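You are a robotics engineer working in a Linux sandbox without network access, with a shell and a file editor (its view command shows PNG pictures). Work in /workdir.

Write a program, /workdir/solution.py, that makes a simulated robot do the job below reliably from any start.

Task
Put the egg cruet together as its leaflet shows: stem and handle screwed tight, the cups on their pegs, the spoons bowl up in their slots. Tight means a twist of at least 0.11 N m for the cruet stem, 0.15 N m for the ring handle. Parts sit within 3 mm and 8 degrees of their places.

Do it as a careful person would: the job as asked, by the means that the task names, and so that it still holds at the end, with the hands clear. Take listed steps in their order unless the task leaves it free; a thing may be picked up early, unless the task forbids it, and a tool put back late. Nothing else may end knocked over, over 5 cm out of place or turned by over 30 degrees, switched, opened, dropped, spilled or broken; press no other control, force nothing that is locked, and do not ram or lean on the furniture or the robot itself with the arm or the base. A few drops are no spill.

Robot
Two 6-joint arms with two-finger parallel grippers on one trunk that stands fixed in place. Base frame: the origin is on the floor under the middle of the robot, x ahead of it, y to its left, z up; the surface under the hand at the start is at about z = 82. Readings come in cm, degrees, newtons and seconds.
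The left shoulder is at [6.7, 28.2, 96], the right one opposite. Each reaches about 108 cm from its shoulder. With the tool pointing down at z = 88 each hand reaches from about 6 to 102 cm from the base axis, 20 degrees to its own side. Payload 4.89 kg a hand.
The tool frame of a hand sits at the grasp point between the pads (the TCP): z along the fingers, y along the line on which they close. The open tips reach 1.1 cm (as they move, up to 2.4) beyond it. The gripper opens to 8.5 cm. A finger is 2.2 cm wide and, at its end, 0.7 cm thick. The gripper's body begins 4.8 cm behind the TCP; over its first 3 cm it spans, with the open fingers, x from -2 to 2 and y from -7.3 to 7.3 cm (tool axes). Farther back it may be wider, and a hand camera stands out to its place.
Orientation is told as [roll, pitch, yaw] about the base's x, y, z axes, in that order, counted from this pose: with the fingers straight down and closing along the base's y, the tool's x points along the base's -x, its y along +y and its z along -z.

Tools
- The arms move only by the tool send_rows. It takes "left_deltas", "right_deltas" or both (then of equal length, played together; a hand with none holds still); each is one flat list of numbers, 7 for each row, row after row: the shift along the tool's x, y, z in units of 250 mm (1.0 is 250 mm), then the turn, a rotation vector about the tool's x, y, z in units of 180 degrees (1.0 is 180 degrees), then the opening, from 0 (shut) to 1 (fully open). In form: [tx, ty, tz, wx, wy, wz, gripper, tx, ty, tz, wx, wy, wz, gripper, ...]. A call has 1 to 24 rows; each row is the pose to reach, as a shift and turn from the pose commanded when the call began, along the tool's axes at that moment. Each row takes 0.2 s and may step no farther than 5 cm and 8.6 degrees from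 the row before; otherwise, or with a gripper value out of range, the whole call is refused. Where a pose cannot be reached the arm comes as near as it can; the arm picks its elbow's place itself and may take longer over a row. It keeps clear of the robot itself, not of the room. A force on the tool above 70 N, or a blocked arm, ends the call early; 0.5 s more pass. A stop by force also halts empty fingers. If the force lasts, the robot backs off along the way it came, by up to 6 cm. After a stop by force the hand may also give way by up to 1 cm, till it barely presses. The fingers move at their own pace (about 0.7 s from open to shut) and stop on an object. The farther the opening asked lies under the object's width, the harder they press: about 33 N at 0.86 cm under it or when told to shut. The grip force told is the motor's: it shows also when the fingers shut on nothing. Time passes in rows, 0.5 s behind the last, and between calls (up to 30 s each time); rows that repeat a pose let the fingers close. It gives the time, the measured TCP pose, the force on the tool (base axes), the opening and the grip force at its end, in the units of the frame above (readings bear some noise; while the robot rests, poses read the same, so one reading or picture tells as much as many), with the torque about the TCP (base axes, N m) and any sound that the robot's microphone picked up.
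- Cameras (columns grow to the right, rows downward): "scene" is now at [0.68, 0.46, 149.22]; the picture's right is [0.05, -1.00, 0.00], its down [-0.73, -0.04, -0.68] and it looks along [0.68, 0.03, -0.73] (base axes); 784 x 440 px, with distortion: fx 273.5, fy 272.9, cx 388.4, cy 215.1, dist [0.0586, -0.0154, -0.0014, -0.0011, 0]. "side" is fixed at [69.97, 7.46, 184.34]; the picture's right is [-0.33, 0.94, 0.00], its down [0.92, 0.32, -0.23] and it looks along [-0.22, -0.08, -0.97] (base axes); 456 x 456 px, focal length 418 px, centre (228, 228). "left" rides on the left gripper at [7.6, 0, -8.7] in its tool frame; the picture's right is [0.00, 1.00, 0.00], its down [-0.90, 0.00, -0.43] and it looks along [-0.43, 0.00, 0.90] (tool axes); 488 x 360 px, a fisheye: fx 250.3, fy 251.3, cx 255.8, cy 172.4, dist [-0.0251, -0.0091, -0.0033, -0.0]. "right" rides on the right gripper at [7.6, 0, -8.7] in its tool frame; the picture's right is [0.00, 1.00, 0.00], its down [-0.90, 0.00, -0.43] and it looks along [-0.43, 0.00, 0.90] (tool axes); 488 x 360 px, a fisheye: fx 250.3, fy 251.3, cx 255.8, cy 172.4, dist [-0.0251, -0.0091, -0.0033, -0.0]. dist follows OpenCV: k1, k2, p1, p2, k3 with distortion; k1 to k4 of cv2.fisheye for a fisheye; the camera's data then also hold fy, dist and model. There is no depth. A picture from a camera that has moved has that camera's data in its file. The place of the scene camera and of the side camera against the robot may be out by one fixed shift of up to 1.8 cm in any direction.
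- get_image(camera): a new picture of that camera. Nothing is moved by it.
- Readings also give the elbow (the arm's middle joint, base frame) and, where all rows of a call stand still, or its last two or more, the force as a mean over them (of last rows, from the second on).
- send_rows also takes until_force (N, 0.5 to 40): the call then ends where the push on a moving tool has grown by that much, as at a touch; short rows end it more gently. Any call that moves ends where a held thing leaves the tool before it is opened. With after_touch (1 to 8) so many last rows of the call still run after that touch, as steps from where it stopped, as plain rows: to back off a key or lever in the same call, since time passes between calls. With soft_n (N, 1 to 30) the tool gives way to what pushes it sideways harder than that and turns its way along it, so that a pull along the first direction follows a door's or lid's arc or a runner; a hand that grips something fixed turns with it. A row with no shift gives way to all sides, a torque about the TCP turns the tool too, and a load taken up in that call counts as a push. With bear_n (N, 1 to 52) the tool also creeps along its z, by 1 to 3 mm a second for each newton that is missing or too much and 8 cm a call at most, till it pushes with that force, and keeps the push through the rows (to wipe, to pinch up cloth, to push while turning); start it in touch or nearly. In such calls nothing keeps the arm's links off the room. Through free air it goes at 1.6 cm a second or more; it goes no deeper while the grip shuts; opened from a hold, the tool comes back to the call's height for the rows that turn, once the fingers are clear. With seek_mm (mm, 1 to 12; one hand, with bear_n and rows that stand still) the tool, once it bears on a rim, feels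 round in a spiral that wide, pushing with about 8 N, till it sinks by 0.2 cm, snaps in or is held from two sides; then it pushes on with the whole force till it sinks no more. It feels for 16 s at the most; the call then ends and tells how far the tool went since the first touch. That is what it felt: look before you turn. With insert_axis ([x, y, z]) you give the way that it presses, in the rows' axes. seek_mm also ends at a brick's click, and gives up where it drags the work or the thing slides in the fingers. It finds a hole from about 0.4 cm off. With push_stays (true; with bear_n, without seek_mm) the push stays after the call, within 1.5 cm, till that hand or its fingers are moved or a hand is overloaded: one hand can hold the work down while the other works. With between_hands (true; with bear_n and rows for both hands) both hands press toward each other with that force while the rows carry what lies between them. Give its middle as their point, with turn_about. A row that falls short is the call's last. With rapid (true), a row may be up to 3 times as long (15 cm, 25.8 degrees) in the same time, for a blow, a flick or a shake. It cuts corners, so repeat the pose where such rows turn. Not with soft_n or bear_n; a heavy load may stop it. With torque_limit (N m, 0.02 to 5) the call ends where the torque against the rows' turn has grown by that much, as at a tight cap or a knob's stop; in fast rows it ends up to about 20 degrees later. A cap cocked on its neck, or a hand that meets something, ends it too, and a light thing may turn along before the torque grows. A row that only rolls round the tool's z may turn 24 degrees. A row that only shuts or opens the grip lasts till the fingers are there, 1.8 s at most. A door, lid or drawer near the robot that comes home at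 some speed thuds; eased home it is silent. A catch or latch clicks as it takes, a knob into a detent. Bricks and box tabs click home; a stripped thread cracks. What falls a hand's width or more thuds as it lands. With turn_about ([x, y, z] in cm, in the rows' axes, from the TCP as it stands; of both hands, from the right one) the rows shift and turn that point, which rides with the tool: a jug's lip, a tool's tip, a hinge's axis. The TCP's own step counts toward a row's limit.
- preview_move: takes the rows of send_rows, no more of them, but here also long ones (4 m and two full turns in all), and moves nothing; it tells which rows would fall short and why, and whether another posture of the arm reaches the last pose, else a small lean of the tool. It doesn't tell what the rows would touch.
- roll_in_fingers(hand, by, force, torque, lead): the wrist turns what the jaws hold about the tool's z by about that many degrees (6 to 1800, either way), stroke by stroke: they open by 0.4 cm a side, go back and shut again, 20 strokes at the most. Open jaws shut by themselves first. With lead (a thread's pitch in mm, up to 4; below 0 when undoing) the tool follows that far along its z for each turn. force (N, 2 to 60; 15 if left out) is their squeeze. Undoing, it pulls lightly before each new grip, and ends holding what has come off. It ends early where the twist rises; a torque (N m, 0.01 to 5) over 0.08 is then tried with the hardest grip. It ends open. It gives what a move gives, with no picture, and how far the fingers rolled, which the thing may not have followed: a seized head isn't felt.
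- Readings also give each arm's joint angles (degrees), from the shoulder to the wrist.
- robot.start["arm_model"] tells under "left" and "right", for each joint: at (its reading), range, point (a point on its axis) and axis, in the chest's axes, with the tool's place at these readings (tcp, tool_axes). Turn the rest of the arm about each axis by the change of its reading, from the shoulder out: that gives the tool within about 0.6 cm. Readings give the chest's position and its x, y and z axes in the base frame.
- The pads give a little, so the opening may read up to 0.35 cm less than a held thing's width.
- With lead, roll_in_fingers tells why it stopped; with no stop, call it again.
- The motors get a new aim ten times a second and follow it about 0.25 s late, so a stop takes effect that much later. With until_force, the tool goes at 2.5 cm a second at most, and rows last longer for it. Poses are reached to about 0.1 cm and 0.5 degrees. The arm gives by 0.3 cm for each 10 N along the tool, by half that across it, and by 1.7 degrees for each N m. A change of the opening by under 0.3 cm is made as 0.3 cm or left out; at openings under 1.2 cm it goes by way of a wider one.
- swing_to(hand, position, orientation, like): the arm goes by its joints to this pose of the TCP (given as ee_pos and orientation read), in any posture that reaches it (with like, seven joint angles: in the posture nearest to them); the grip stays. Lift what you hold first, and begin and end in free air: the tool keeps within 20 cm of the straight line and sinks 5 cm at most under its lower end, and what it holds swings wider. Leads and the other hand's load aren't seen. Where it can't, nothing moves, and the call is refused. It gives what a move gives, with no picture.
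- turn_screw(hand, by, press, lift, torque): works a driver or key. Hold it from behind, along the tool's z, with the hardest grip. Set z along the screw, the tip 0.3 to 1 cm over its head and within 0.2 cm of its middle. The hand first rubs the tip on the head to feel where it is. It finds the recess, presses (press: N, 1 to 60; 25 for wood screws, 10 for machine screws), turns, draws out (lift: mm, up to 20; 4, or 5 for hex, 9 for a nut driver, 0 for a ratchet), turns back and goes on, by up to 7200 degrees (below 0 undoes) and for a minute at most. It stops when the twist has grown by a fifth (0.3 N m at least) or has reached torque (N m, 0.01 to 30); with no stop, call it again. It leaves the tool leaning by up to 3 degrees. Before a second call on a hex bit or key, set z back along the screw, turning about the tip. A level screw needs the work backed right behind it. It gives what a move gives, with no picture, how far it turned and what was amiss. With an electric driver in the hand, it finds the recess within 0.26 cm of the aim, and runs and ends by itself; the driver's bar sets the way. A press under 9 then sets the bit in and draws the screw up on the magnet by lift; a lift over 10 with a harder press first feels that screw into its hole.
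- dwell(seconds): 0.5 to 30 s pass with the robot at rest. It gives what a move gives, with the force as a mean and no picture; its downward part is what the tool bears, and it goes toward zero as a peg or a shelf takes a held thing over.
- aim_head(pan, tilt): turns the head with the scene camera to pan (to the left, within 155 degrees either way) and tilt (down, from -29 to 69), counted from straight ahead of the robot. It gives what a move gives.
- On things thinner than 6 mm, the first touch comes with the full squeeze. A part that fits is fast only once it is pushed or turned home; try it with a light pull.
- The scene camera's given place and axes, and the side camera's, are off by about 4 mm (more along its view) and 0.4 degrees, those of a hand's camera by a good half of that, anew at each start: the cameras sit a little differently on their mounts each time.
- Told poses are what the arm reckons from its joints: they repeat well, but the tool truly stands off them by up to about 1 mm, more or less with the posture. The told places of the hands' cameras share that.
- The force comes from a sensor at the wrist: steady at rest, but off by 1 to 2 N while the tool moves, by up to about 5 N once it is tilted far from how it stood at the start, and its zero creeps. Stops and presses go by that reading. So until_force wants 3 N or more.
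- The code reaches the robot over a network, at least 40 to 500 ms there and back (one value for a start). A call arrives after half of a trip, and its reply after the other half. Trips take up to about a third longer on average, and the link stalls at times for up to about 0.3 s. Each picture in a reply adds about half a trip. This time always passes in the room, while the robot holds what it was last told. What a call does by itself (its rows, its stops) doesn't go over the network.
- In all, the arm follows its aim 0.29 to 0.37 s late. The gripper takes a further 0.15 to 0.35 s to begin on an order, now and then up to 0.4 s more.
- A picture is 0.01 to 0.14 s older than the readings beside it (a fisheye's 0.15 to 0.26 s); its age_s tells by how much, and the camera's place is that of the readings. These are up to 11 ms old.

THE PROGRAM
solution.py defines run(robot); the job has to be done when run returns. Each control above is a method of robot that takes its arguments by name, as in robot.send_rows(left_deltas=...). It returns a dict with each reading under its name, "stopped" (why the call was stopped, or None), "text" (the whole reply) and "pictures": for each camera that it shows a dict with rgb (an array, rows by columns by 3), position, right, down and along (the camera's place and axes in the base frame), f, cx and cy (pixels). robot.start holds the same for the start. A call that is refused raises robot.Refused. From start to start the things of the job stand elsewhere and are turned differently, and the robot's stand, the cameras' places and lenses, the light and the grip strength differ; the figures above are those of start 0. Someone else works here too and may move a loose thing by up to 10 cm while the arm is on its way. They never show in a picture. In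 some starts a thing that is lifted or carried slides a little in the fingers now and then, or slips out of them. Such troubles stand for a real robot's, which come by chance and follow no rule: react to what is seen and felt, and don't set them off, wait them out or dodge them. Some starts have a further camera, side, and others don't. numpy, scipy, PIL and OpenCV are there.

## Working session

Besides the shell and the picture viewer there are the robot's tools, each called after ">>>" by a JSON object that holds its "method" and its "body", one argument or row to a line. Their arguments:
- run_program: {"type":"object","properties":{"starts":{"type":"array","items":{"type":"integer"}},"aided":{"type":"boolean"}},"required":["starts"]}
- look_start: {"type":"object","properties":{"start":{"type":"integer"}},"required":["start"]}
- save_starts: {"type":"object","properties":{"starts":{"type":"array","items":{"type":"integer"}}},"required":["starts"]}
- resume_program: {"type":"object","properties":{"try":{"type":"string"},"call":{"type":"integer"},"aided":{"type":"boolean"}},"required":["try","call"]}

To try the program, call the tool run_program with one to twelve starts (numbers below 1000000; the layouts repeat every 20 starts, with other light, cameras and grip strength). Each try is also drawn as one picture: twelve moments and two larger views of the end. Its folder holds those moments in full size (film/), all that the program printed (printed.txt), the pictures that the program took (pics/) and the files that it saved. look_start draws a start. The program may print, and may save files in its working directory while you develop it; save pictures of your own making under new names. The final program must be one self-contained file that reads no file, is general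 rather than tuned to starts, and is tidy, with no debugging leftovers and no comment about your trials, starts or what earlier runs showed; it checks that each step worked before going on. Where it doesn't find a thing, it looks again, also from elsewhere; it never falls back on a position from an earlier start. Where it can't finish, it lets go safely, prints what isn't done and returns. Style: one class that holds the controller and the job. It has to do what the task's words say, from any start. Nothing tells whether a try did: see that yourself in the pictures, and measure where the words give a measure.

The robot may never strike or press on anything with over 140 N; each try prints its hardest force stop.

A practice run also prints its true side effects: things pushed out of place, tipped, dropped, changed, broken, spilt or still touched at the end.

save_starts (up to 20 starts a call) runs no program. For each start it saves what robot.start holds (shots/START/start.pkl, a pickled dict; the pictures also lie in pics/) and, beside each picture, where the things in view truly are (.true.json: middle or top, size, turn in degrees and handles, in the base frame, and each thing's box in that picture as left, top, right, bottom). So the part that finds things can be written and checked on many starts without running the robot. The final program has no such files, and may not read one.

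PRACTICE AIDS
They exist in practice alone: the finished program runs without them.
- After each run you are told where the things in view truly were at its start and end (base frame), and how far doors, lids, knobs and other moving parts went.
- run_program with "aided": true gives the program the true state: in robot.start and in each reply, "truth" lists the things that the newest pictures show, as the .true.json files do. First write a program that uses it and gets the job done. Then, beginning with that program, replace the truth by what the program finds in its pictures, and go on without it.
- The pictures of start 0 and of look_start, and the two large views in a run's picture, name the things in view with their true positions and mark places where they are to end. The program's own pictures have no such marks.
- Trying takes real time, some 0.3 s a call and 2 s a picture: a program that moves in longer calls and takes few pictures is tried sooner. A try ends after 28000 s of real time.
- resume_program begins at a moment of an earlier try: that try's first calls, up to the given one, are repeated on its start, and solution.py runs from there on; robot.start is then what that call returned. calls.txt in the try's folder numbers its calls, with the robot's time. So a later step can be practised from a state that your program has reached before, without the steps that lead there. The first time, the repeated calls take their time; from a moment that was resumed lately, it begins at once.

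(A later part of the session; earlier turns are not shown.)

```bash
cd /workdir/dev; cat p1_head.py p2_geom.py
```

```text
"""Puts the egg cruet together: stem, cups, spoon plate, collar, ring handle, spoons.

Lengths are in cm and angles in degrees. Parts are found by fitting their outlines to the pictures of the hand
cameras; a pose is a pair (point, rotation matrix).
"""
from types import SimpleNamespace as Record

import cv2
import numpy as np
from scipy.optimize import least_squares
from scipy.spatial import cKDTree
from scipy.spatial.transform import Rotation

HANDS = ("left", "right")
X, Y, Z = np.eye(3)
DOWN = np.diag([-1.0, 1.0, -1.0])
FULL_WIDTH = 8.5
TABLE = 82.0
SILVER, GILT = 0, 1
SIDE = {"left": 1, "right": -1}
SHOULDER = {hand: np.array([6.0, 42.0 * SIDE[hand], 96.0]) for hand in HANDS}
CAMERA, GAZE = np.array([7.6, 0.0, -8.7]), np.array([-0.43, 0.0, 0.903])

# Straight edges of the open gripper as its own camera sees them (tool frame, from - to); the other finger mirrors them.
GRIPPER_EDGES = (
    (-1.164, 4.275, 1.186, -1.167, 4.275, -1.838), (0.794, 4.237, 1.137, -0.530, 4.222, 1.136),
    (0.977, 4.882, 1.077, 0.963, 4.319, 1.069), (0.650, 5.727, -1.973, 0.692, 5.692, -0.344),
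    (1.550, 3.155, -4.605, 1.606, 2.284, -5.635), (1.680, 3.061, -6.653, 1.657, 4.053, -5.502),
    (-1.262, 6.259, -3.843, -1.341, 6.015, -6.160), (1.104, 7.199, -7.062, 1.148, 7.544, -4.091),
    (0.999, 1.419, -4.776, 0.989, 0.936, -4.769), (0.972, 0.715, -4.783, 0.988, 0.206, -4.930),
    (0.610, 6.646, -3.097, 0.713, 6.111, -2.993))


# ---------------------------------------------------------------- geometry

def unit(v):
    v = np.asarray(v, float)
    return v / (np.linalg.norm(v, axis=-1, keepdims=True) + 1e-12)


def turn(axis, degrees):
    return Rotation.from_rotvec(unit(axis) * np.radians(degrees)).as_matrix()


def pointing(yaw, lean=0.0):
    """The tool pointing down, its fingers leaning ahead by this much."""
    return turn(Z, yaw) @ turn(Y, -lean) @ DOWN


def heading(yaw):
    return np.array([np.cos(np.radians(yaw)), np.sin(np.radians(yaw)), 0.0])


def bearing(v):
    return np.degrees(np.arctan2(v[1], v[0]))


def wrap(angle, period=360.0):
    return (angle + period / 2) % period - period / 2


def angle_between(a, b):
    return np.degrees(np.arccos(np.clip(unit(a) @ unit(b), -1, 1)))


def aligning(a, b):
    """The smallest rotation that takes direction a to direction b."""
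    return turn(np.cross(a, b), angle_between(a, b))


def flat(v):
    return np.array([v[0], v[1], 0.0])


def at_height(v, z):
    return np.array([v[0], v[1], z])


def apart(a, b):
    return float(np.hypot(a[0] - b[0], a[1] - b[1]))


def compose(a, b):
    return a[0] + a[1] @ b[0], a[1] @ b[1]


def inverse(pose):
    return -pose[0] @ pose[1], pose[1].T


def place(pose, points):
    return pose[0] + points @ pose[1].T


def raised(pose, by):
    return pose[0] + by * Z, pose[1]


def backed(pose, by):
    return pose[0] - by * pose[1][:, 2], pose[1]


# ---------------------------------------------------------------- the arms' build

def tip_reach(width):
    """How far the finger tips stand beyond the TCP at this opening."""
    return np.sqrt(5.75 ** 2 - (width / 2 - 0.57) ** 2) - 3.3


def posture(hand, pose):
    """How the arm stands at this tool pose: its reach to spare, pan, roll, and the places of its wrist's joints."""
    point, axes = pose
    wrist = point - 24.2 * axes[:, 2] - SHOULDER[hand]
    pan = bearing(wrist) + SIDE[hand] * np.degrees(np.arcsin(13.4 / max(np.hypot(*wrist[:2]), 13.4)))
    across = heading(pan + 90)
    link = unit(np.cross(axes[:, 2], across))
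    joints = np.array([wrist, wrist - 10.0 * link, wrist - 10.0 * link - across * (wrist @ across)])
    return Record(spare=81.7 - np.linalg.norm(joints[2]), pan=pan, joints=joints + SHOULDER[hand],
                  roll=bearing([-link @ axes[:, 0], -link @ axes[:, 1]]))


def lean_and_yaw(hand, pose):
    """The tool's lean as a rotation vector, and its yaw counted so that it follows the wrist's roll."""
    lean = aligning(-Z, pose[1][:, 2])
    pan = posture(hand, pose).pan
    return Rotation.from_matrix(lean).as_rotvec(), pan + wrap(bearing(-lean.T @ pose[1][:, 0]) - pan)


def between(hand, start, end, step, swivel):
    """The poses of a straight move, in steps of at most this length and angle."""
    (lean0, yaw0), (lean1, yaw1) = lean_and_yaw(hand, start), lean_and_yaw(hand, end)
    turning = np.hypot(np.degrees(np.linalg.norm(lean1 - lean0)), yaw1 - yaw0)
    count = max(1, int(np.ceil(max(np.linalg.norm(end[0] - start[0]) / step, turning / swivel))))
    return [(start[0] + (end[0] - start[0]) * s,
             Rotation.from_rotvec(lean0 + (lean1 - lean0) * s).as_matrix() @ pointing(yaw0 + (yaw1 - yaw0) * s))
            for s in np.arange(1, count + 1) / count]


def gripper_gap(points, width):
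    """How near points in the tool's frame come to the gripper at this opening."""
    pad, tip = width / 2, tip_reach(max(width - 1.5, 1.0))
    boxes = np.array([(-1.1, 1.1, pad, pad + 0.9, tip - 1.2, tip), (-1.1, 1.1, pad, pad + 1.15, tip - 2.4, tip - 1.2),
                      (-1.1, 1.1, pad, pad + 1.5, tip - 4.1, tip - 2.4), (-1.85, 1.85, 0.7, pad + 1.4, -8.3, tip - 4.1),
                      (-1.35, 1.35, pad, pad + 3.4, -8.5, tip - 4.0), (-1.8, 1.8, 0, 2.6, -8.5, -4.8),
                      (-3.75, 3.75, 0, 2.0, -20, -7.8), (-2.0, 2.0, 0, 3.75, -20, -7.8), (-3.1, 3.1, 0, 3.1, -20, -7.8),
                      (0, 10.0, 0, 1.3, -11.3, -8.1)])
    points = np.c_[points[:, 0], np.abs(points[:, 1]), points[:, 2]][:, None]
    return np.linalg.norm(np.clip(points, boxes[:, ::2], boxes[:, 1::2]) - points, axis=2).min(initial=9.0)


# ---------------------------------------------------------------- pictures

def project(view, points):
    """Pixels of points, for a fisheye or a plain lens."""
    x, y, z = np.moveaxis((points - view.position) @ view.axes, -1, 0)
    k = view.dist
    if view.fisheye:
        r = np.hypot(x, y) + 1e-9
        t = np.arctan2(r, z)
        t2 = t * t
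        s = t * (1 + t2 * (k[0] + t2 * (k[1] + t2 * (k[2] + t2 * k[3])))) / r
        u, v = x * s, y * s
    else:
        z = np.maximum(z, 1e-3)
        x, y = np.clip(x / z, -2, 2), np.clip(y / z, -2, 2)
        r2 = x * x + y * y
        s = 1 + r2 * (k[0] + r2 * (k[1] + r2 * k[4]))
        u = x * s + 2 * k[2] * x * y + k[3] * (r2 + 2 * x * x)
        v = y * s + k[2] * (r2 + 2 * y * y) + 2 * k[3] * x * y
    return np.stack([u, v], -1) * view.focal + view.centre


def project_edges(view, points, tangents):
    """Pixels of edge points, and the edges' unit normals in the picture."""
    pixels = project(view, points)
    along = unit(project(view, points + 0.01 * tangents) - pixels)
    return pixels, np.stack([-along[..., 1], along[..., 0]], -1)


def sample(image, pixels):
    """The image at a two-dimensional array of pixels; zero outside it."""
    return cv2.remap(image, pixels.astype(np.float32), None, cv2.INTER_LINEAR)


def edge_field(rgb, blur=0.7, floor=1.5):
    """Edge strength against the local contrast, as a vector at twice the gradient's angle."""
    image = cv2.GaussianBlur(rgb.astype(np.float32), (0, 0), blur)
    gx = cv2.Scharr(image, cv2.CV_32F, 1, 0, scale=1 / 32)
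    gy = cv2.Scharr(image, cv2.CV_32F, 0, 1, scale=1 / 32)
    xx, xy, yy = (gx * gx).mean(2), (gx * gy).mean(2), (gy * gy).mean(2)
    energy = xx + yy + 1e-9
    gain = 1 / (np.sqrt(energy) * (np.sqrt(cv2.GaussianBlur(energy, (0, 0), 3.0)) + floor))
    return np.dstack([(xx - yy) * gain, 2 * xy * gain])


def response(field, normals):
    """How strongly samples of an edge field show edges with these normals."""
    nx, ny = normals[..., 0], normals[..., 1]
    return field[..., 0] * (nx * nx - ny * ny) + field[..., 1] * 2 * nx * ny


def metal_tints(rgb):
    """How much each pixel stands out from the wood as a silver glint, and as gilt."""
    image = cv2.GaussianBlur(rgb.astype(np.float32), (0, 0), 0.8) + 10
    warmth, light = np.log(image[..., 0] / image[..., 2]), image[..., 1]
    wood = (warmth > 0.3) & (light > 50)
    wood_warmth, wood_light = (np.median(np.r_[a[wood], usual]) for a, usual in ((warmth, 0.5), (light, 150)))
    silver = np.clip((0.75 - warmth / wood_warmth) / 0.4, 0, 1) * np.clip((light / wood_light - 0.5) / 0.4, 0, 1)
    glints = cv2.morphologyEx(silver.astype(np.float32), cv2.MORPH_TOPHAT, np.ones((25, 25)))
    return np.dstack([glints, np.clip((warmth - wood_warmth - 0.3) / 0.3, 0, 1)]).astype(np.float32)


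def make_view(picture):
    axes = np.array([picture["right"], picture["down"], picture["along"]], float).T
    return Record(rgb=picture["rgb"], position=np.array(picture["position"], float),
                  axes=Rotation.from_matrix(axes).as_matrix(), fisheye=picture.get("model") == "fisheye",
                  focal=np.array([picture["f"], picture.get("fy", picture["f"])]),
                  centre=np.array([picture["cx"], picture["cy"]]), dist=np.array(picture.get("dist", np.zeros(5))),
                  valid=np.ones(picture["rgb"].shape[:2], np.float32), field=edge_field(picture["rgb"]),
                  tints=metal_tints(picture["rgb"]))


def moved(view, position, axes):
    return Record(**{**vars(view), "position": position, "axes": axes})


def masked(view, valid):
    """The view with only this part of its picture left."""
    return Record(**{**vars(view), "valid": view.valid * valid, "field": view.field * valid[..., None],
                     "tints": view.tints * valid[..., None]})


def calibrate_mount(view):
    """Where a hand camera truly sits, from the open gripper's outline in its picture.

    The view is given in the tool's frame. Returns the view at its true place and the share of the outline that fits.
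    """
    points, tangents, sides = [], [], []
    for edge in np.reshape(GRIPPER_EDGES, (-1, 2, 3)):
        for side in (1, -1):
            a, b = edge * [1, side, 1]
            count = int(np.clip(np.linalg.norm(b - a) * 6, 4, 12))
            points += list(np.linspace(a, b, count))
            tangents += [b - a] * count
            sides += [side] * count
    points, tangents, sides = np.array(points), np.array(tangents), np.array(sides)[:, None]
    grey = cv2.GaussianBlur(view.rgb.astype(np.float32).mean(2), (0, 0), 0.8)
    rows = np.arange(len(points))[:, None]

    def mounted(x):
        return moved(view, view.position + x[:3], view.axes @ Rotation.from_rotvec(x[3:6], degrees=True).as_matrix())

    def outline(x):
        pixels, normals = project_edges(mounted(x), points, tangents)
        return pixels + normals * sides * (x[6] - 1.0), normals * sides

    def misfit(x, seen):
        pixels, normals = outline(x)
        return ((seen - pixels) * normals).sum(1)

    x = np.zeros(7)
    for span, spread in ((24, 6.0), (12, 3.0), (6, 1.5), (3, 0.5), (2, 0.3)):
        pixels, normals = outline(x)
        steps = np.arange(-span - 2, span + 2.01, 0.25)
        inner, before, after = (sample(grey, pixels[:, None] + normals[:, None] * (steps + d)[:, None])
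                                for d in (-2.5, -0.75, 0.75))
        rise = after - before
        near = np.clip((rise / (inner + 15)).argmax(1)[:, None] + np.arange(-2, 7), 0, len(steps) - 1)
        peak = near[rows, rise[rows, near].argmax(1)[:, None]]
        near = np.clip(peak + np.arange(-5, 6), 0, len(steps) - 1)
        weight = np.maximum(rise[rows, near] - 0.6 * rise[rows, peak], 0) + 1e-9
        seen = pixels + normals * ((weight * steps[near]).sum(1) / weight.sum(1))[:, None]
        good = rise[rows, peak][:, 0] > 12
        x = least_squares(lambda x: np.r_[misfit(x, seen)[good], x * spread], x, f_scale=spread,
                          loss="soft_l1" if spread > 1 else "cauchy").x
    return mounted(x), float(np.mean(good & (np.abs(misfit(x, seen)) < 0.6)))


def gripper_boxes(width):
    """The gripper at this opening as convex bodies, each given by its corners in the tool's frame."""
    pad, tip = width / 2, tip_reach(width)
    knuckle = tip - 4.7
    shapes = [(1.1, [(pad, tip), (pad + 0.7, tip), (pad + 1.5, tip - 3.8), (pad, tip - 3.8)]),
              (1.85, [(pad + 0.1, knuckle + 0.6), (pad + 1.4, knuckle + 0.6), (2.0, -8.3), (0.7, -7.3)]),
              (1.35, [(pad + 1.0, knuckle + 0.7), (pad + 3.3, knuckle + 0.5), (pad + 3.4, knuckle - 1.0),
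                      (pad / 3 + 5.6, -8.5), (3.0, -8.5)])]
    bodies = [np.array([(x, side * y, z) for x in (-half, half) for y, z in corners])
              for half, corners in shapes for side in (1, -1)]
    return bodies + [np.array([(x, y, z) for x in (-1.8, 1.8) for y in (-2.6, 2.6) for z in (-4.8, -8.5)])]


def open_area(view, width):
    """The part of a hand camera's picture (the view in the tool's frame) that shows the room."""
    hidden = np.zeros(view.rgb.shape[:2], np.uint8)
    for corners in gripper_boxes(width):
        edges = np.linspace(corners[:, None], corners[None], 5).reshape(-1, 3)
        cv2.fillConvexPoly(hidden, cv2.convexHull(np.round(project(view, edges)).astype(np.int32)), 1)
    v, u = np.indices(hidden.shape)
    hidden[np.hypot(u - view.centre[0], v - view.centre[1]) > 0.97 * view.focal[0]] = 1
    return 1.0 - cv2.dilate(hidden, np.ones((5, 5))).astype(np.float32)
```

```bash
cd /workdir/dev; cat p3_shape.py p4_parts.py
```

```text
# ---------------------------------------------------------------- shapes and their outlines

def circle(radius, count):
    a = np.linspace(0, 2 * np.pi, count, endpoint=False)
    return radius * np.c_[np.cos(a), np.sin(a), 0 * a], np.c_[-np.sin(a), np.cos(a), 0 * a]


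def joined(corners):
    corners = np.array(corners, float)
    return list(zip(corners[:-1], corners[1:]))


def strokes(lines, step):
    """Points and tangents along straight lines, each given by its two ends."""
    points, tangents = [], []
    for a, b in np.array(lines, float):
        count = max(1, int(round(np.linalg.norm(b - a) / step)))
        points += [a + (b - a) * (i + 0.5) / count for i in range(count)]
        tangents += [unit(b - a)] * count
    return np.array(points), np.array(tangents)


def lathe(profile, rims=(), at=(0, 0, 0), axes=np.eye(3), step=0.15, grain=0.025):
    """A turned body. Its profile (radius, height) runs from below, round the outside, to the top.

    Rims are the numbers of the profile's corners that show as edges from any side.
    """
    profile = np.array(profile, float)
    low = profile[:, 1].min()
    solid = np.zeros((int(np.ptp(profile[:, 1]) / grain) + 2, int(profile[:, 0].max() / grain) + 2), np.uint8)
    cv2.fillPoly(solid, [np.round((profile - [0, low]) / grain).astype(np.int32)], 1)
    solid = cv2.erode(np.pad(solid, 1), np.ones((3, 3)))[1:-1, 1:-1]
    slopes = unit(np.diff(profile, axis=0))
    hoops = []
    for i, (radius, height) in enumerate(profile[1:-1], 1):
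        before, after = slopes[i - 1], slopes[i]
        if i in rims or before[0] * after[1] > before[1] * after[0]:
            out, tangents = circle(1.0, int(np.clip(2 * np.pi * radius / step, 12, 120)))
            faces = [(out * dz - Z * dr) * (i not in rims) for dr, dz in (before, after)]
            hoops.append(np.stack([out * radius + Z * height, tangents, *faces]))
    points, tangents = strokes(joined(np.insert(profile, 1, 0, axis=1)), step)
    rising = np.abs(tangents[:, 2]) > 0.1
    skin = np.vstack([circle(radius, int(16 * radius) + 1)[0] + Z * height
                      for radius, height in [*profile, *strokes(joined(profile), 0.5)[0]]])
    return Record(at=np.array(at, float), axes=axes, solid=solid, low=low, grain=grain, hoops=np.hstack(hoops),
                  flank=(points[rising], tangents[rising]), skin=at + skin @ axes.T)


def shape(bodies=(), lines=(), step=0.15, metal=SILVER):
    """A part's look, from turned bodies and sharp straight edges; its skin is a cloud of points on it."""
    lines = strokes(lines, step) if len(lines) else None
    skin = np.vstack([body.skin for body in bodies] or [lines[0]])
    skin = skin[np.unique(np.round(skin / 0.3), axis=0, return_index=True)[1]]
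    return Record(bodies=bodies, lines=lines, skin=skin, metal=metal)


def outline(look, eye):
    """Points and tangents of the edges that an eye at this place in the part's frame sees."""
    found = [look.lines] if look.lines else []
    for body in look.bodies:
        sight = (eye - body.at) @ body.axes
        points, tangents, before, after = body.hoops
        edge = ((sight - points) * before).sum(1) * ((sight - points) * after).sum(1) <= 0
        edges = [(points[edge], tangents[edge])]
        points, slopes = body.flank
        cos = (points[:, 0] + slopes[:, 0] / slopes[:, 2] * (sight[2] - points[:, 2])) / (np.hypot(*sight[:2]) + 1e-9)
        points, slopes, cos = (a[np.abs(cos) < 0.8] for a in (points, slopes, cos))
        for side in (1, -1):
            a = np.radians(bearing(sight)) + side * np.arccos(cos)
            out = np.c_[np.cos(a), np.sin(a), 0 * a]
            edges.append((out * points[:, :1] + Z * points[:, 2:], out * slopes[:, :1] + Z * slopes[:, 2:]))
        found += [(body.at + points @ body.axes.T, tangents @ body.axes.T) for points, tangents in edges]
    points, tangents = (np.vstack(a) for a in zip(*found))
    rays = unit(eye - points)
    probes = points[:, None] + rays[:, None] * np.geomspace(0.08, 9.0, 40)[:, None]
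    seen = np.abs((rays * tangents).sum(1)) < 0.93
    for body in look.bodies:
        q = (probes - body.at) @ body.axes
        cell = np.stack([np.maximum(np.hypot(q[..., 0], q[..., 1]), 2 * body.grain), q[..., 2] - body.low], -1)
        seen &= ~sample(body.solid, cell / body.grain).any(1)
    return points[seen], tangents[seen]


def shift(direction, reach):
    """A freedom for fit: a shift of up to this far."""
    return np.r_[unit(direction) * reach, 0, 0, 0]


def swing(axis, degrees, about=(0, 0, 0)):
    """A freedom for fit: a turn of up to this much, about a point given from the pose's own."""
    w = unit(axis) * np.radians(degrees)
    return np.r_[-np.cross(w, about), w]


def match(views, part, pose):
    """How well each view shows the part's outline at this pose, and the share of the outline that it could show.

    The outline is judged by its weaker directions, so that a straight edge of something else counts for little.
    """
    scores, shares = [], []
    for view in views:
        points, tangents = outline(part, (view.position - pose[0]) @ pose[1])
        pixels, normals = project_edges(view, place(pose, points), tangents @ pose[1].T)
        seen = sample(view.valid, pixels[None])[0]
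        strength = np.clip(response(sample(view.field, pixels[None])[0], normals), -0.2, 1.2)
        direction = (np.arctan2(normals[:, 1], normals[:, 0]) % np.pi * 4 / np.pi).astype(int) % 4
        means = np.bincount(direction, strength, 4) / (np.bincount(direction, seen, 4) + 2)
        scores.append(np.sort(means)[:3].mean())
        shares.append(seen.mean())
    return np.array(scores), np.array(shares)


def sheen(views, part, pose):
    """How much of the part's place has the colour of its metal."""
    pixels = [project(view, place(pose, part.skin))[None] for view in views]
    return (sum(sample(view.tints, at)[..., part.metal].sum() for view, at in zip(views, pixels))
            / (sum(sample(view.valid, at).sum() for view, at in zip(views, pixels)) + 0.2 * len(part.skin)))


def verdict(views, part, pose):
    scores, shares = match(views, part, pose)
    return float(scores @ shares / max(shares.sum(), 0.4 * len(views)))


def fit(views, part, pose, freedoms, scales=(1.0, 0.3, 0.1)):
    """The pose within these freedoms at which the part's outline best meets the views' edges, and its score."""
    point, axes = pose
    freedoms = np.array(freedoms)
    dice = np.random.default_rng(0)
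    for scale in scales:
        pixels, normals, slopes = [], [], []
        for view in views:
            points, tangents = outline(part, (view.position - point) @ axes)
            arms = points @ axes.T
            pixel, normal = project_edges(view, point + arms, tangents @ axes.T)
            steps = freedoms[:, None, :3] + np.cross(freedoms[:, None, 3:], arms)
            pixels.append(pixel)
            normals.append(normal)
            slopes.append(((project(view, point + arms + 0.01 * steps) - pixel) * normal).sum(-1) * 100 * scale)
        slopes = np.hstack(slopes)
        span = np.clip(np.abs(slopes).sum(0).max(), 2.0, 45.0)
        offsets = np.linspace(-span, span, 2 * int(min(4 * span, 50)) + 1)
        table = np.vstack([response(sample(view.field, pixel[:, None] + normal[:, None] * offsets[:, None]), normal[:, None])
                           for view, pixel, normal in zip(views, pixels, normals)])
        table = np.maximum(table, -0.2).astype(np.float32)
        rows = np.arange(len(table), dtype=np.float32)
        best, spread = np.zeros(len(freedoms)), np.full(len(freedoms), 0.6)
        for count in (150 * len(freedoms), 120, 80, 60, 60):
            trials = np.clip(best + spread * dice.standard_normal((count, len(freedoms))), -1, 1)
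            trials[0] = best
            columns = (trials @ slopes + span) / (offsets[1] - offsets[0])
            worth = sample(table, np.stack([columns, np.broadcast_to(rows, columns.shape)], -1)).sum(1)
            elite = trials[np.argsort(-worth)[:8]]
            best, spread = elite[0], np.maximum(np.sqrt(((elite - elite[0]) ** 2).mean(0)), 0.3 * spread)
        step = best * scale @ freedoms
        point, axes = point + step[:3], Rotation.from_rotvec(step[3:]).as_matrix() @ axes
    return (point, axes), verdict(views, part, (point, axes))


def plan_maps(views, middle, half, grain=0.15):
    """Returns a function that gives, for a height, the views' edges laid on that level plane and averaged."""
    xs, ys = (middle[i] + np.arange(-half[i], half[i], grain) for i in (0, 1))
    cache = {}

    def level(z):
        if z not in cache:
            grid = np.stack(np.broadcast_arrays(xs[None], ys[:, None], z), -1)
            total, weights = 0.0, 0.3
            for view in views:
                pixels = project(view, grid)
                weight = cv2.erode(sample(view.valid, pixels), np.ones((3, 3))) * unit(view.position - grid)[..., 2] ** 2
                layers = np.dstack([edge_field(sample(view.rgb, pixels), 0.8, 2.0), sample(view.tints, pixels)])
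                total = total + layers * weight[..., None]
                weights = weights + weight
            cache[z] = cv2.split(cv2.GaussianBlur((total / weights[..., None]).astype(np.float32), (0, 0), 0.7))
        return cache[z]

    return Record(level=level, xs=xs, ys=ys, grain=grain)


def search(maps, part, rests, count, gap):
    """The likeliest poses of a part, among these ways to rest (height, rotation), at least a gap apart."""
    def gathered(layer, points, weights):
        cells = np.round(points[:, :2] / maps.grain).astype(int)
        size = np.abs(cells).max()
        kernel = np.zeros((2 * size + 1,) * 2, np.float32)
        np.add.at(kernel, (cells[:, 1] + size, cells[:, 0] + size), weights)
        return cv2.filter2D(layer, -1, kernel, borderType=cv2.BORDER_CONSTANT)

    best = np.full((len(maps.ys), len(maps.xs)), -9.0, np.float32)
    which = np.zeros(best.shape, int)
    for index, (z, axes) in enumerate(rests):
        points, tangents = (a @ axes.T for a in outline(part, (40 * Z + 0.01 * X) @ axes))
        points, tangents = points[np.abs(tangents[:, 2]) < 0.5], unit(tangents[np.abs(tangents[:, 2]) < 0.5, :2])
        levels = np.round((points[:, 2] + z) / 0.6) * 0.6
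        lengthwise = np.abs(tangents @ unit(axes[:2, 0])) > 0.7
        totals = np.zeros((2, *best.shape), np.float32)
        for total, group in zip(totals, (lengthwise, ~lengthwise)):
            for height in np.unique(levels[group]):
                here = group & (levels == height)
                tx, ty = tangents[here].T
                for channel, weights in enumerate((ty * ty - tx * tx, -2 * tx * ty)):
                    total += gathered(maps.level(round(height, 1))[channel], points[here], weights / (group.sum() + 3))
        skin = part.skin @ axes.T
        total = 0.8 * totals.min(0) + 0.2 * totals.max(0) + 0.5 * gathered(
            maps.level(round(z + skin[:, 2].mean()))[2 + part.metal], skin, np.full(len(skin), 1 / len(skin)))
        which[total > best] = index
        best = np.maximum(best, total)
    poses = []
    for _ in range(count):
        j, i = np.unravel_index(best.argmax(), best.shape)
        z, axes = rests[which[j, i]]
        poses.append(((np.array([maps.xs[i], maps.ys[j], z]), axes), float(best[j, i])))
        cv2.circle(best, (int(i), int(j)), int(gap / maps.grain), -9.0, -1)
    return poses



# ---------------------------------------------------------------- the parts

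BASE_HEIGHT, PEG_CIRCLE, SLOT_CIRCLE, RACK_PITCH, RACK_TOP = 1.4, 6.8, 3.8, 4.0, 8.2

BASE_DISC = shape([lathe([(0, -0.05), (9.0, 0), (0, 0)], [1])])
BASE_PINS = shape([lathe([(0, 0), (2.0, 0), (1.0, 1.2), (0.3, 1.2), (0.3, 2.3), (0, 2.3)], [1, 2, 4])]
                  + [lathe([(0, 0), (0.4, 0), (0.4, 1.0), (0, 1.0)], [1, 2], PEG_CIRCLE * heading(yaw))
                     for yaw in range(0, 360, 60)])
BASE = shape(BASE_DISC.bodies + BASE_PINS.bodies)


def pinch(height, bite, width, opening, spins=range(0, 360, 15)):
    """A way to grip a part: at this height on its axis, the finger tips this far beyond, the hand at these spins."""
    return Record(height=height, bite=bite, width=width, opening=opening, spins=spins)


def kind(name, look, pinches, seat, entry, count=1, period=0, tilts=(0, 90), guard=0.12, pegged=False, twist=0.0):
    """A kind of part; its frame has the origin at its foot and z along its axis.

    Its seat lies this high over the base's top, and it slides onto it by entry. It looks the same after a turn by period
    (0: round), comes to rest at these tilts, and the finger tips stay guard above its foot. Pegged parts wait sunk into
    a holder; a twist (N m) is what it is screwed to.
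    """
    return Record(name=name, look=look, pinches=pinches, seat=seat, entry=entry, count=count, period=period, tilts=tilts,
                  guard=guard, pegged=pegged, twist=twist, middle=Z * look.skin[:, 2].max() / 2)


STEM = kind("stem", shape([lathe(
    [(0, 0), (1.0, 0), (1.0, 0.7), (0.7, 1.3), (0.7, 3.0), (1.05, 3.5), (1.05, 6.2), (0.75, 6.7), (1.05, 7.25), (1.05, 7.5),
     (0.275, 7.5), (0.275, 11.5), (0, 11.5)], [9, 11])]),
    [pinch(5.4, 0.7, 2.08, 3.7)], seat=1.2, entry=1.1, pegged=True, twist=0.27)
CUP = kind("cup", shape([lathe(
    [(0, 0), (1.55, 0), (1.55, 0.1), (0.7, 0.5), (0.7, 1.4), (1.1, 1.55), (1.6, 2.1), (1.95, 2.9), (2.06, 3.7), (2.06, 5.2),
     (1.94, 5.2), (1.94, 3.7), (1.8, 2.9), (1.4, 2.2), (0, 1.8)], [9, 10], step=0.2)]),
    [pinch(4.0, 1.8, 4.1, 5.6)], seat=0.0, entry=1.0, count=6, tilts=(0, 83, 50, 180), guard=1.15)
PLATE = kind("plate", shape(
    [lathe([(0, 0), (4.78, 0), (4.78, 0.35), (1.2, 0.35), (1.2, 1.6), (0.33, 1.6), (0.33, 0)], [2, 3, 4, 5], step=0.25)],
    [line for yaw in range(0, 360, 60) for line in joined(
        [turn(Z, yaw) @ [SLOT_CIRCLE + 0.2 * a, 0.45 * b, 0.35] for a, b in ((1, 1), (-1, 1), (-1, -1), (1, -1), (1, 1))])],
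    step=0.12), [pinch(1.2, 0.7, 2.37, 3.9)], seat=8.7, entry=4.0, period=60, tilts=(0, 15), guard=0.5)
COLLAR = kind("collar", shape([lathe(
    [(0.4, 0), (0.83, 0), (1.03, 0.18), (1.03, 1.22), (0.83, 1.4), (0.4, 1.4), (0.4, 0)], [5], step=0.1)], metal=GILT),
    [pinch(0.8, 0.6, 2.04, 3.5)], seat=10.3, entry=2.4, guard=0.2)
HANDLE = kind("handle", shape([
    lathe([(0, 0), (0.9, 0), (0.9, 1.4), (0.6, 1.8), (0, 1.8)], [1]),
    lathe([(1.57 + 0.37 * np.cos(a), 0.37 * np.sin(a)) for a in np.radians(range(0, 391, 30))], at=(0, 0, 3.8), axes=turn(X, 90))]),
    [pinch(4.8, 1.7, 0.74, 2.6, (0, 180)), pinch(3.8, 1.1, 3.88, 5.5, (90, 270))],
    seat=11.7, entry=1.0, period=180, tilts=(0, 95), pegged=True, twist=0.21)
SPOON = kind("spoon", shape(lines=[line for side in (1, -1) for line in joined(
    [(side * x, 0, z) for x, z in [(0.14, 0), (0.33, 0.55), (0.33, 6.6), (0.68, 6.6), (0.68, 7.05)]])
    + joined([(side * np.sin(a), 0, 8.45 + 1.54 * np.cos(a)) for a in np.linspace(0, 2.5, 12)])], metal=GILT),
    [pinch(8.45, 1.15, 1.97, 2.8, (90, 270))], seat=2.45, entry=6.6, count=6, period=180, tilts=(90,), pegged=True)
KINDS = (PLATE, STEM, CUP, HANDLE, COLLAR, SPOON)


def middle(kind, pose):
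    return place(pose, kind.middle)


def standing(pose):
    return pose[1][2, 2] > 0.97


def resting(kind, spot, yaw, tilt):
    """The pose of a part that rests with its middle over a spot of a level surface."""
    axes = turn(Z, yaw) @ turn(X, tilt)
    return spot - flat(axes @ kind.middle) - Z * (kind.look.skin @ axes[2]).min(), axes


def refine(views, kind, pose, reach, scales=(1.0, 0.3, 0.1)):
    """Fits a part to views, within about this far of a pose. Returns the pose and its score."""
    freedoms = [shift(X, reach), shift(Y, reach), shift(Z, min(reach, 0.15))]
    about, angle = pose[1] @ kind.middle, min(20.0, np.degrees(reach / kind.middle[2]))
    if abs(pose[1][2, 2]) < 0.99:
        freedoms += [swing(Z, angle, about), swing(pose[1][:, 0], angle, about)]
    elif kind.period:
        freedoms += [swing(Z, 15 * reach)]
    return fit(views, kind.look, pose, freedoms, scales)


def without(views, clouds):
    """The views with these things, given as points on them, left out."""
    left = []
    for view in views:
        valid = np.ones_like(view.valid)
        for cloud in clouds:
            ahead = cloud[(cloud - view.position) @ view.axes[:, 2] > 1.0]
            if len(ahead):
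                cv2.fillConvexPoly(valid, cv2.convexHull(np.round(project(view, ahead)).astype(np.int32)), 0)
        left.append(masked(view, cv2.erode(valid, np.ones((3, 3)))))
    return left


def candidates(views, maps, kind, tilts, count):
    """Likely poses of a part on the bench, with their scores."""
    found = []
    for tilt in tilts:
        if tilt % 180:
            yaws = np.linspace(0, 360, int(max(24, 9 * kind.middle[2])), endpoint=False)
        else:
            yaws = np.linspace(0, kind.period, 12 if kind.period else 1, endpoint=False)
        for height in (0.0, 0.95):
            rests = [resting(kind, Z * (TABLE + height), yaw, tilt) for yaw in yaws]
            for pose, _ in search(maps, kind.look, [(point[2], axes) for point, axes in rests], count, 2.0):
                found.append(refine(views, kind, pose, 0.5, (1.0, 0.3)))
    return sorted(found, key=lambda candidate: -candidate[1])
```

```bash
cd /workdir/dev; cat p5_arm.py dbg.py e10.py mk.sh
```

```text
class Setback(Exception):
    """A step did not go as planned; the job can go on after a new look."""


class Cruet:
    def __init__(self, robot):
        self.robot = robot
        self.state = dict(robot.start)
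        self.opening = dict.fromkeys(HANDS, FULL_WIDTH)
        self.told, self.mount, self.base = {}, {}, {}
        self.busy = None
        self.bench = None
        self.fixtures = np.zeros((1, 3))
        self.parts = []

    # ------------------------------------------------------------ moving

    def call(self, control, **arguments):
        reply = getattr(self.robot, control)(**arguments)
        self.state.update(reply)
        return reply

    def reading(self, hand, name):
        return np.array(self.state[f"{hand}_{name}"], float)

    def pose(self, hand):
        turned = Rotation.from_euler("xyz", self.reading(hand, "orientation"), degrees=True)
        return self.reading(hand, "ee_pos"), turned.as_matrix() @ DOWN

    def play(self, hand, poses, **options):
        """Sends poses as rows. Tells whether one of the given stops ended them."""
        point, axes = self.pose(hand)
        rows = [[*((p - point) @ axes / 25), *(Rotation.from_matrix(axes.T @ a).as_rotvec() / np.pi),
                 self.opening[hand] / FULL_WIDTH] for p, a in poses]
        stopped = self.call("send_rows", **{hand + "_deltas": np.ravel(rows).tolist()}, **options)["stopped"]
        if stopped and (not options or "left the tool" in stopped):
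            raise Setback(stopped)
        return bool(stopped)

    def move(self, hand, *goals, step=4.5, swivel=7.5, **options):
        """Goes straight from goal to goal. Tells whether one of the given stops ended the move."""
        poses = [self.pose(hand)]
        for goal in goals:
            poses += between(hand, poses[-1], goal, step, swivel) + [goal]
        return any(self.play(hand, poses[first:first + 24], **options) for first in range(1, len(poses), 24))

    def grip(self, hand, width):
        self.opening[hand] = width
        self.play(hand, [self.pose(hand)])
        return float(self.reading(hand, "gripper_width"))

    def room(self, without=None):
        """All that stands in the way, as points."""
        clouds = [place(part.pose, part.kind.look.skin) for part in self.parts if part is not without]
        return cKDTree(np.vstack([self.fixtures, self.fence(), *clouds]))

    def fence(self):
        """The bounds of the work place: the bench is taken behind the parts and beyond the board."""
        if self.bench is None:
            return np.zeros((0, 3))
        known = np.vstack([np.zeros((1, 3))] + [place(compose(inverse(self.bench), part.pose), part.kind.look.skin)
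                                                for part in self.parts])
        wall = []
        for y in np.arange(-60.0, 60.0):
            x = max(9.5, known[np.abs(known[:, 1] - y) < 7, 0].max(initial=0) + 0.6)
            wall += [(x + (0.5 * z if z > 9 else 0), y, z) for z in range(30)]
        return place(self.bench, np.array(wall + [(x, y, 5) for x in range(-16, 10) for y in range(45, 60)]))

    def clearance(self, room, hand, pose, width, load=None):
        """How near the hand, its wrist and its load (points in the tool's frame) come to anything."""
        arm = posture(hand, pose)
        if arm.spare < 0.7 or abs(arm.roll) > 168:
            return -1.0
        near = room.data[room.query_ball_point(backed(pose, 8)[0], 14)]
        gaps = [gripper_gap(place(inverse(pose), near), width), room.query(arm.joints)[0].min() - 7.0,
                arm.joints[:, 2].min() - 8.0 - TABLE, place(pose, CAMERA)[2] - 4.0 - TABLE]
        if load is not None:
            load = place(pose, load)
            gaps += [room.query(load, distance_upper_bound=3.0)[0].min(), load[:, 2].min() - TABLE - 0.9]
        return min(gaps)

    def route(self, hand, goal, room, width, load=None):
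        """The corners of a short and clear way to a goal: straight, over things or round their front."""
        start = self.pose(hand)
        ways = [[goal]]
        for rise in (0, 2.5, 5, 8, 12, 17, 23):
            height = max(start[0][2], goal[0][2]) + rise
            ends = [(at_height(point, height), axes) for point, axes in (start, goal)]
            ways.append([*ends, goal])
            if self.bench is not None:
                ahead = self.bench[1][:, 0]
                front = [(point - ahead * max((point - self.bench[0]) @ ahead + 19, 0), axes) for point, axes in ends]
                ways.append([ends[0], *front, ends[1], goal])
        least = min(1.0, *(self.clearance(room, hand, pose, width, load) - 0.1 for pose in (start, goal)))
        best, best_cost = None, np.inf
        for way in ways:
            legs = [(a, b) for a, b in zip([start, *way], way)
                    if np.linalg.norm(a[0] - b[0]) > 0.2 or not np.allclose(a[1], b[1], atol=0.01)] or [(start, goal)]
            cost = sum(np.linalg.norm(a[0] - b[0]) + 3 for a, b in legs)
            for pose in (pose for a, b in legs for pose in between(hand, a, b, 1.5, 8.0)):
                if cost >= best_cost:
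                    break
                gap = self.clearance(room, hand, pose, width, load)
                cost += 8 * max(0.0, 2.0 - gap) if gap >= least else np.inf
            if cost < best_cost:
                best, best_cost = [b for a, b in legs], cost
        return best

    def travel(self, hand, goal, opening=None, held=None, hold=None):
        """Goes to a goal by a clear way, with the fingers going to this opening or with a part in this hold."""
        if self.busy != hand:
            other = HANDS[1 - HANDS.index(hand)]
            self.busy = other
            self.park(other)
            self.busy = hand
        width = max(float(self.reading(hand, "gripper_width")), opening or 0.0)
        load = place(inverse(hold), held.kind.look.skin[::3]) if held else None
        way = self.route(hand, goal, self.room(held), width, load)
        if way is None:
            raise Setback(f"no clear way for the {hand} hand")
        self.opening[hand] = opening or self.opening[hand]
        self.move(hand, *way)

    def park(self, hand):
        self.travel(hand, (SHOULDER[hand] + [36, 18 * SIDE[hand], 16], pointing(0)))

    # ------------------------------------------------------------ looking

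    def look(self, hand):
        """A picture of a hand's camera, at the camera's true place, with the gripper left out."""
        view = make_view(self.call("get_image", camera=hand)["pictures"][hand])
        point, axes = self.pose(hand)
        told = self.told.setdefault(hand, compose(inverse((point, axes)), (view.position, view.axes)))
        tool = point, view.axes @ told[1].T
        if hand not in self.mount or self.mount[hand].share < 0.7:
            self.calibrate(hand, moved(view, *told))
        mount = self.mount[hand]
        view = moved(view, *compose(tool, (mount.position, mount.axes)))
        return masked(view, open_area(mount, float(self.reading(hand, "gripper_width"))))

    def calibrate(self, hand, view):
        if self.reading(hand, "gripper_width") > FULL_WIDTH - 0.1:
            mount, mount.share = calibrate_mount(view)
            if hand not in self.mount or mount.share > self.mount[hand].share:
                self.mount[hand] = mount

    def observe(self, hand, spot, distance, yaws, opening=FULL_WIDTH):
        """Pictures of a spot from about this far, from those of these sides that the hand can get to."""
        room, views = self.room(), []
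        for yaw in yaws:
            for lean, extra in ((0, 0), (0, 4), (12, 0), (12, 4), (0, 8), (25, 4), (12, 9), (25, 10), (35, 8)):
                axes = pointing(yaw, lean)
                pose = spot - axes @ (CAMERA + (distance + extra) * GAZE), axes
                if posture(hand, pose).spare > 1.5 and self.clearance(room, hand, pose, opening) > 2.0:
                    self.travel(hand, pose, opening)
                    views.append(self.look(hand))
                    break
        return views

    def find_base(self):
        """Finds the base with the head's camera, then measures it with each hand."""
        pan, tilt = self.state["head pan, tilt"]
        for aside in (0, 20, -20, 45, -45):
            if aside:
                self.call("aim_head", pan=pan + aside, tilt=tilt)
            scene = make_view(self.call("get_image", camera="scene")["pictures"]["scene"])
            maps = plan_maps([scene], (68, 0), (42, 65), 0.3)
            (point, _), score = search(maps, BASE_DISC, [(TABLE + BASE_HEIGHT, np.eye(3))], 1, 6)[0]
            if score > 0.33 and all(self.measure_base(hand, point) for hand in ("right", "left")):
                return
        raise Setback("the base is not to be seen")

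    def measure_base(self, hand, near):
        self.observe(hand, at_height(near - 22 * X, TABLE), 30, [0])
        views = self.observe(hand, near, 26, [-60, 0, 60])
        if len(views) < 2:
            return False
        pose = search(plan_maps(views, near, (15, 15)), BASE_DISC, [(near[2], np.eye(3))], 1, 6)[0][0]
        pose = fit(views, BASE_DISC, pose, [shift(X, 0.5), shift(Y, 0.5), shift(Z, 0.5)])[0]
        pose = max((fit(views, BASE, (pose[0], turn(Z, yaw)), [swing(Z, 5)], (1,)) for yaw in range(0, 60, 10)),
                   key=lambda found: found[1])[0]
        pose, score = fit(views, BASE, pose, [shift(X, 0.2), shift(Y, 0.2), shift(Z, 0.3), swing(Z, 2)])
        self.base[hand] = pose
        self.bench = at_height(pose[0], TABLE), turn(Z, wrap(bearing(pose[1][:, 0]) - 30, 60))
        return score > 0.4


# ---------------------------------------------------------------- DEV ONLY
import pickle, traceback, time, functools
np.set_printoptions(suppress=True, precision=2, linewidth=220)
_log = open('log.txt', 'w')
_depth = [0]; _n = [0]


def log(*a):
    print(' ' * _depth[0] + ' '.join(str(x) for x in a), file=_log, flush=True)


def brief(v):
    if isinstance(v, tuple) and len(v) == 2 and isinstance(v[1], np.ndarray) and v[1].shape == (3, 3):
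        return '<%s z%s x%s>' % (v[0], v[1][:, 2], v[1][:, 0])
    if isinstance(v, Record):
        if hasattr(v, 'rgb'): return 'view%s' % getattr(v, 'n', '')
        if hasattr(v, 'kind') and hasattr(v, 'pose'): return '%s@%s' % (v.kind.name, brief(v.pose))
        if hasattr(v, 'name'): return v.name
        return '{' + ' '.join('%s=%s' % (k, brief(x)) for k, x in vars(v).items()) + '}'
    if isinstance(v, (list, tuple)): return '[' + ','.join(brief(x) for x in v[:6]) + (',..%d' % len(v) if len(v) > 6 else '') + ']'
    if isinstance(v, float): return '%.2f' % v
    if isinstance(v, np.ndarray) and v.size > 9: return 'array'
    return str(v)[:90]


def _trace(name):
    f = getattr(Cruet, name)
    def g(self, *a, **k):
        log('>', name, 't=%.0f' % self.state['t'], *map(brief, a), *('%s=%s' % (x, brief(y)) for x, y in k.items())); _depth[0] += 1
        try:
            r = f(self, *a, **k)
        except Exception as e:
            log('!!', name, type(e).__name__, str(e)[:200])
            if not isinstance(e, Setback) and not hasattr(e, 'seen'): e.seen = 1; log(traceback.format_exc())
            raise
        finally:
            _depth[0] -= 1
        if r is not None: log(' =', brief(r))
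        return r
    setattr(Cruet, name, g)


def _wrap():
    call, look = Cruet.call, Cruet.look
    def call2(self, control, **a):
        r = call(self, control, **a)
        h = next((k[:-7] for k in a if k.endswith('_deltas')), None)
        if h:
            o = {k: v for k, v in a.items() if not k.endswith('_deltas')}
            log('. t=%.1f %s n=%d %s' % (r['t'], h[0], len(a[h + '_deltas']) // 7, o or ''), r[h + '_ee_pos'], r[h + '_orientation'], 'F', r[h + '_wrist_force'], 'Tz', r[h + '_ft_torque'][2], 'w', r[h + '_gripper_width'], ('STOP ' + r['stopped'][:150]) if r['stopped'] else '')
        for l in r['text'].split('\n'):
            if any(w in l.lower() for w in ('thud', 'crack', 'click', 'sound', 'short', 'first touch')): log('. TEXT', l[:200])
        return r
    def look2(self, hand):
        v = look(self, hand); _n[0] += 1; v.n = _n[0]
        d = {k: x for k, x in vars(v).items() if k not in ('field', 'valid', 'tints')}
        d.update(valid=np.packbits(v.valid > 0.5), tool=self.pose(hand), hand=hand, truth=self.state.get('truth'), t=self.state['t'], width=self.state[hand + '_gripper_width'])
        d['rgb'] = cv2.imencode('.png', v.rgb)[1]
        pickle.dump(d, open('v%03d.pkl' % v.n, 'wb')); log('. view', v.n, hand, 'share %.2f' % self.mount[hand].share if v.n < 12 else '')
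        return v
    Cruet.call, Cruet.look = call2, look2
    for name, f in list(vars(Cruet).items()):
        if callable(f) and name not in QUIET and not name.startswith('_'): _trace(name)
    global fit
    fit0 = fit
    def fit(views, part, pose, freedoms, scales=(1.0, 0.3, 0.1)):
        r = fit0(views, part, pose, freedoms, scales)
        if len(scales) > 2: log('. fit', brief(views), brief(r[0]), 'moved', r[0][0] - pose[0], 'score %.2f' % r[1], match(views, part, r[0])[0])
        return r


QUIET = {'call', 'reading', 'pose', 'play', 'move', 'grip', 'room', 'fence', 'clearance', 'route', 'look', 'calibrate', 'strain', 'seats', 'travel', 'park', 'holds', 'seat_of'}
_wrap()


def run(robot):
    c = Cruet(robot); pickle.dump(robot.start.get('truth'), open('truth.pkl', 'wb'))
    c.find_base()
    for hand in ('left', 'right'):
        s = SIDE[hand]
        for y, yaws in ((21, [-55 * s, 0, 55 * s]), (33, [55 * s, 0, -55 * s])):
            c.observe(hand, place(c.bench, np.array([-1.0, y * s, 3.0])), 30, yaws)
    print('t', c.state['t'], [round(m.share, 2) for m in c.mount.values()])
#!/bin/bash
# mk.sh files... : concatenate into solution.py
cd /workdir/dev; cat "$@" | grep -v '^from geo' > ../solution.py
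```

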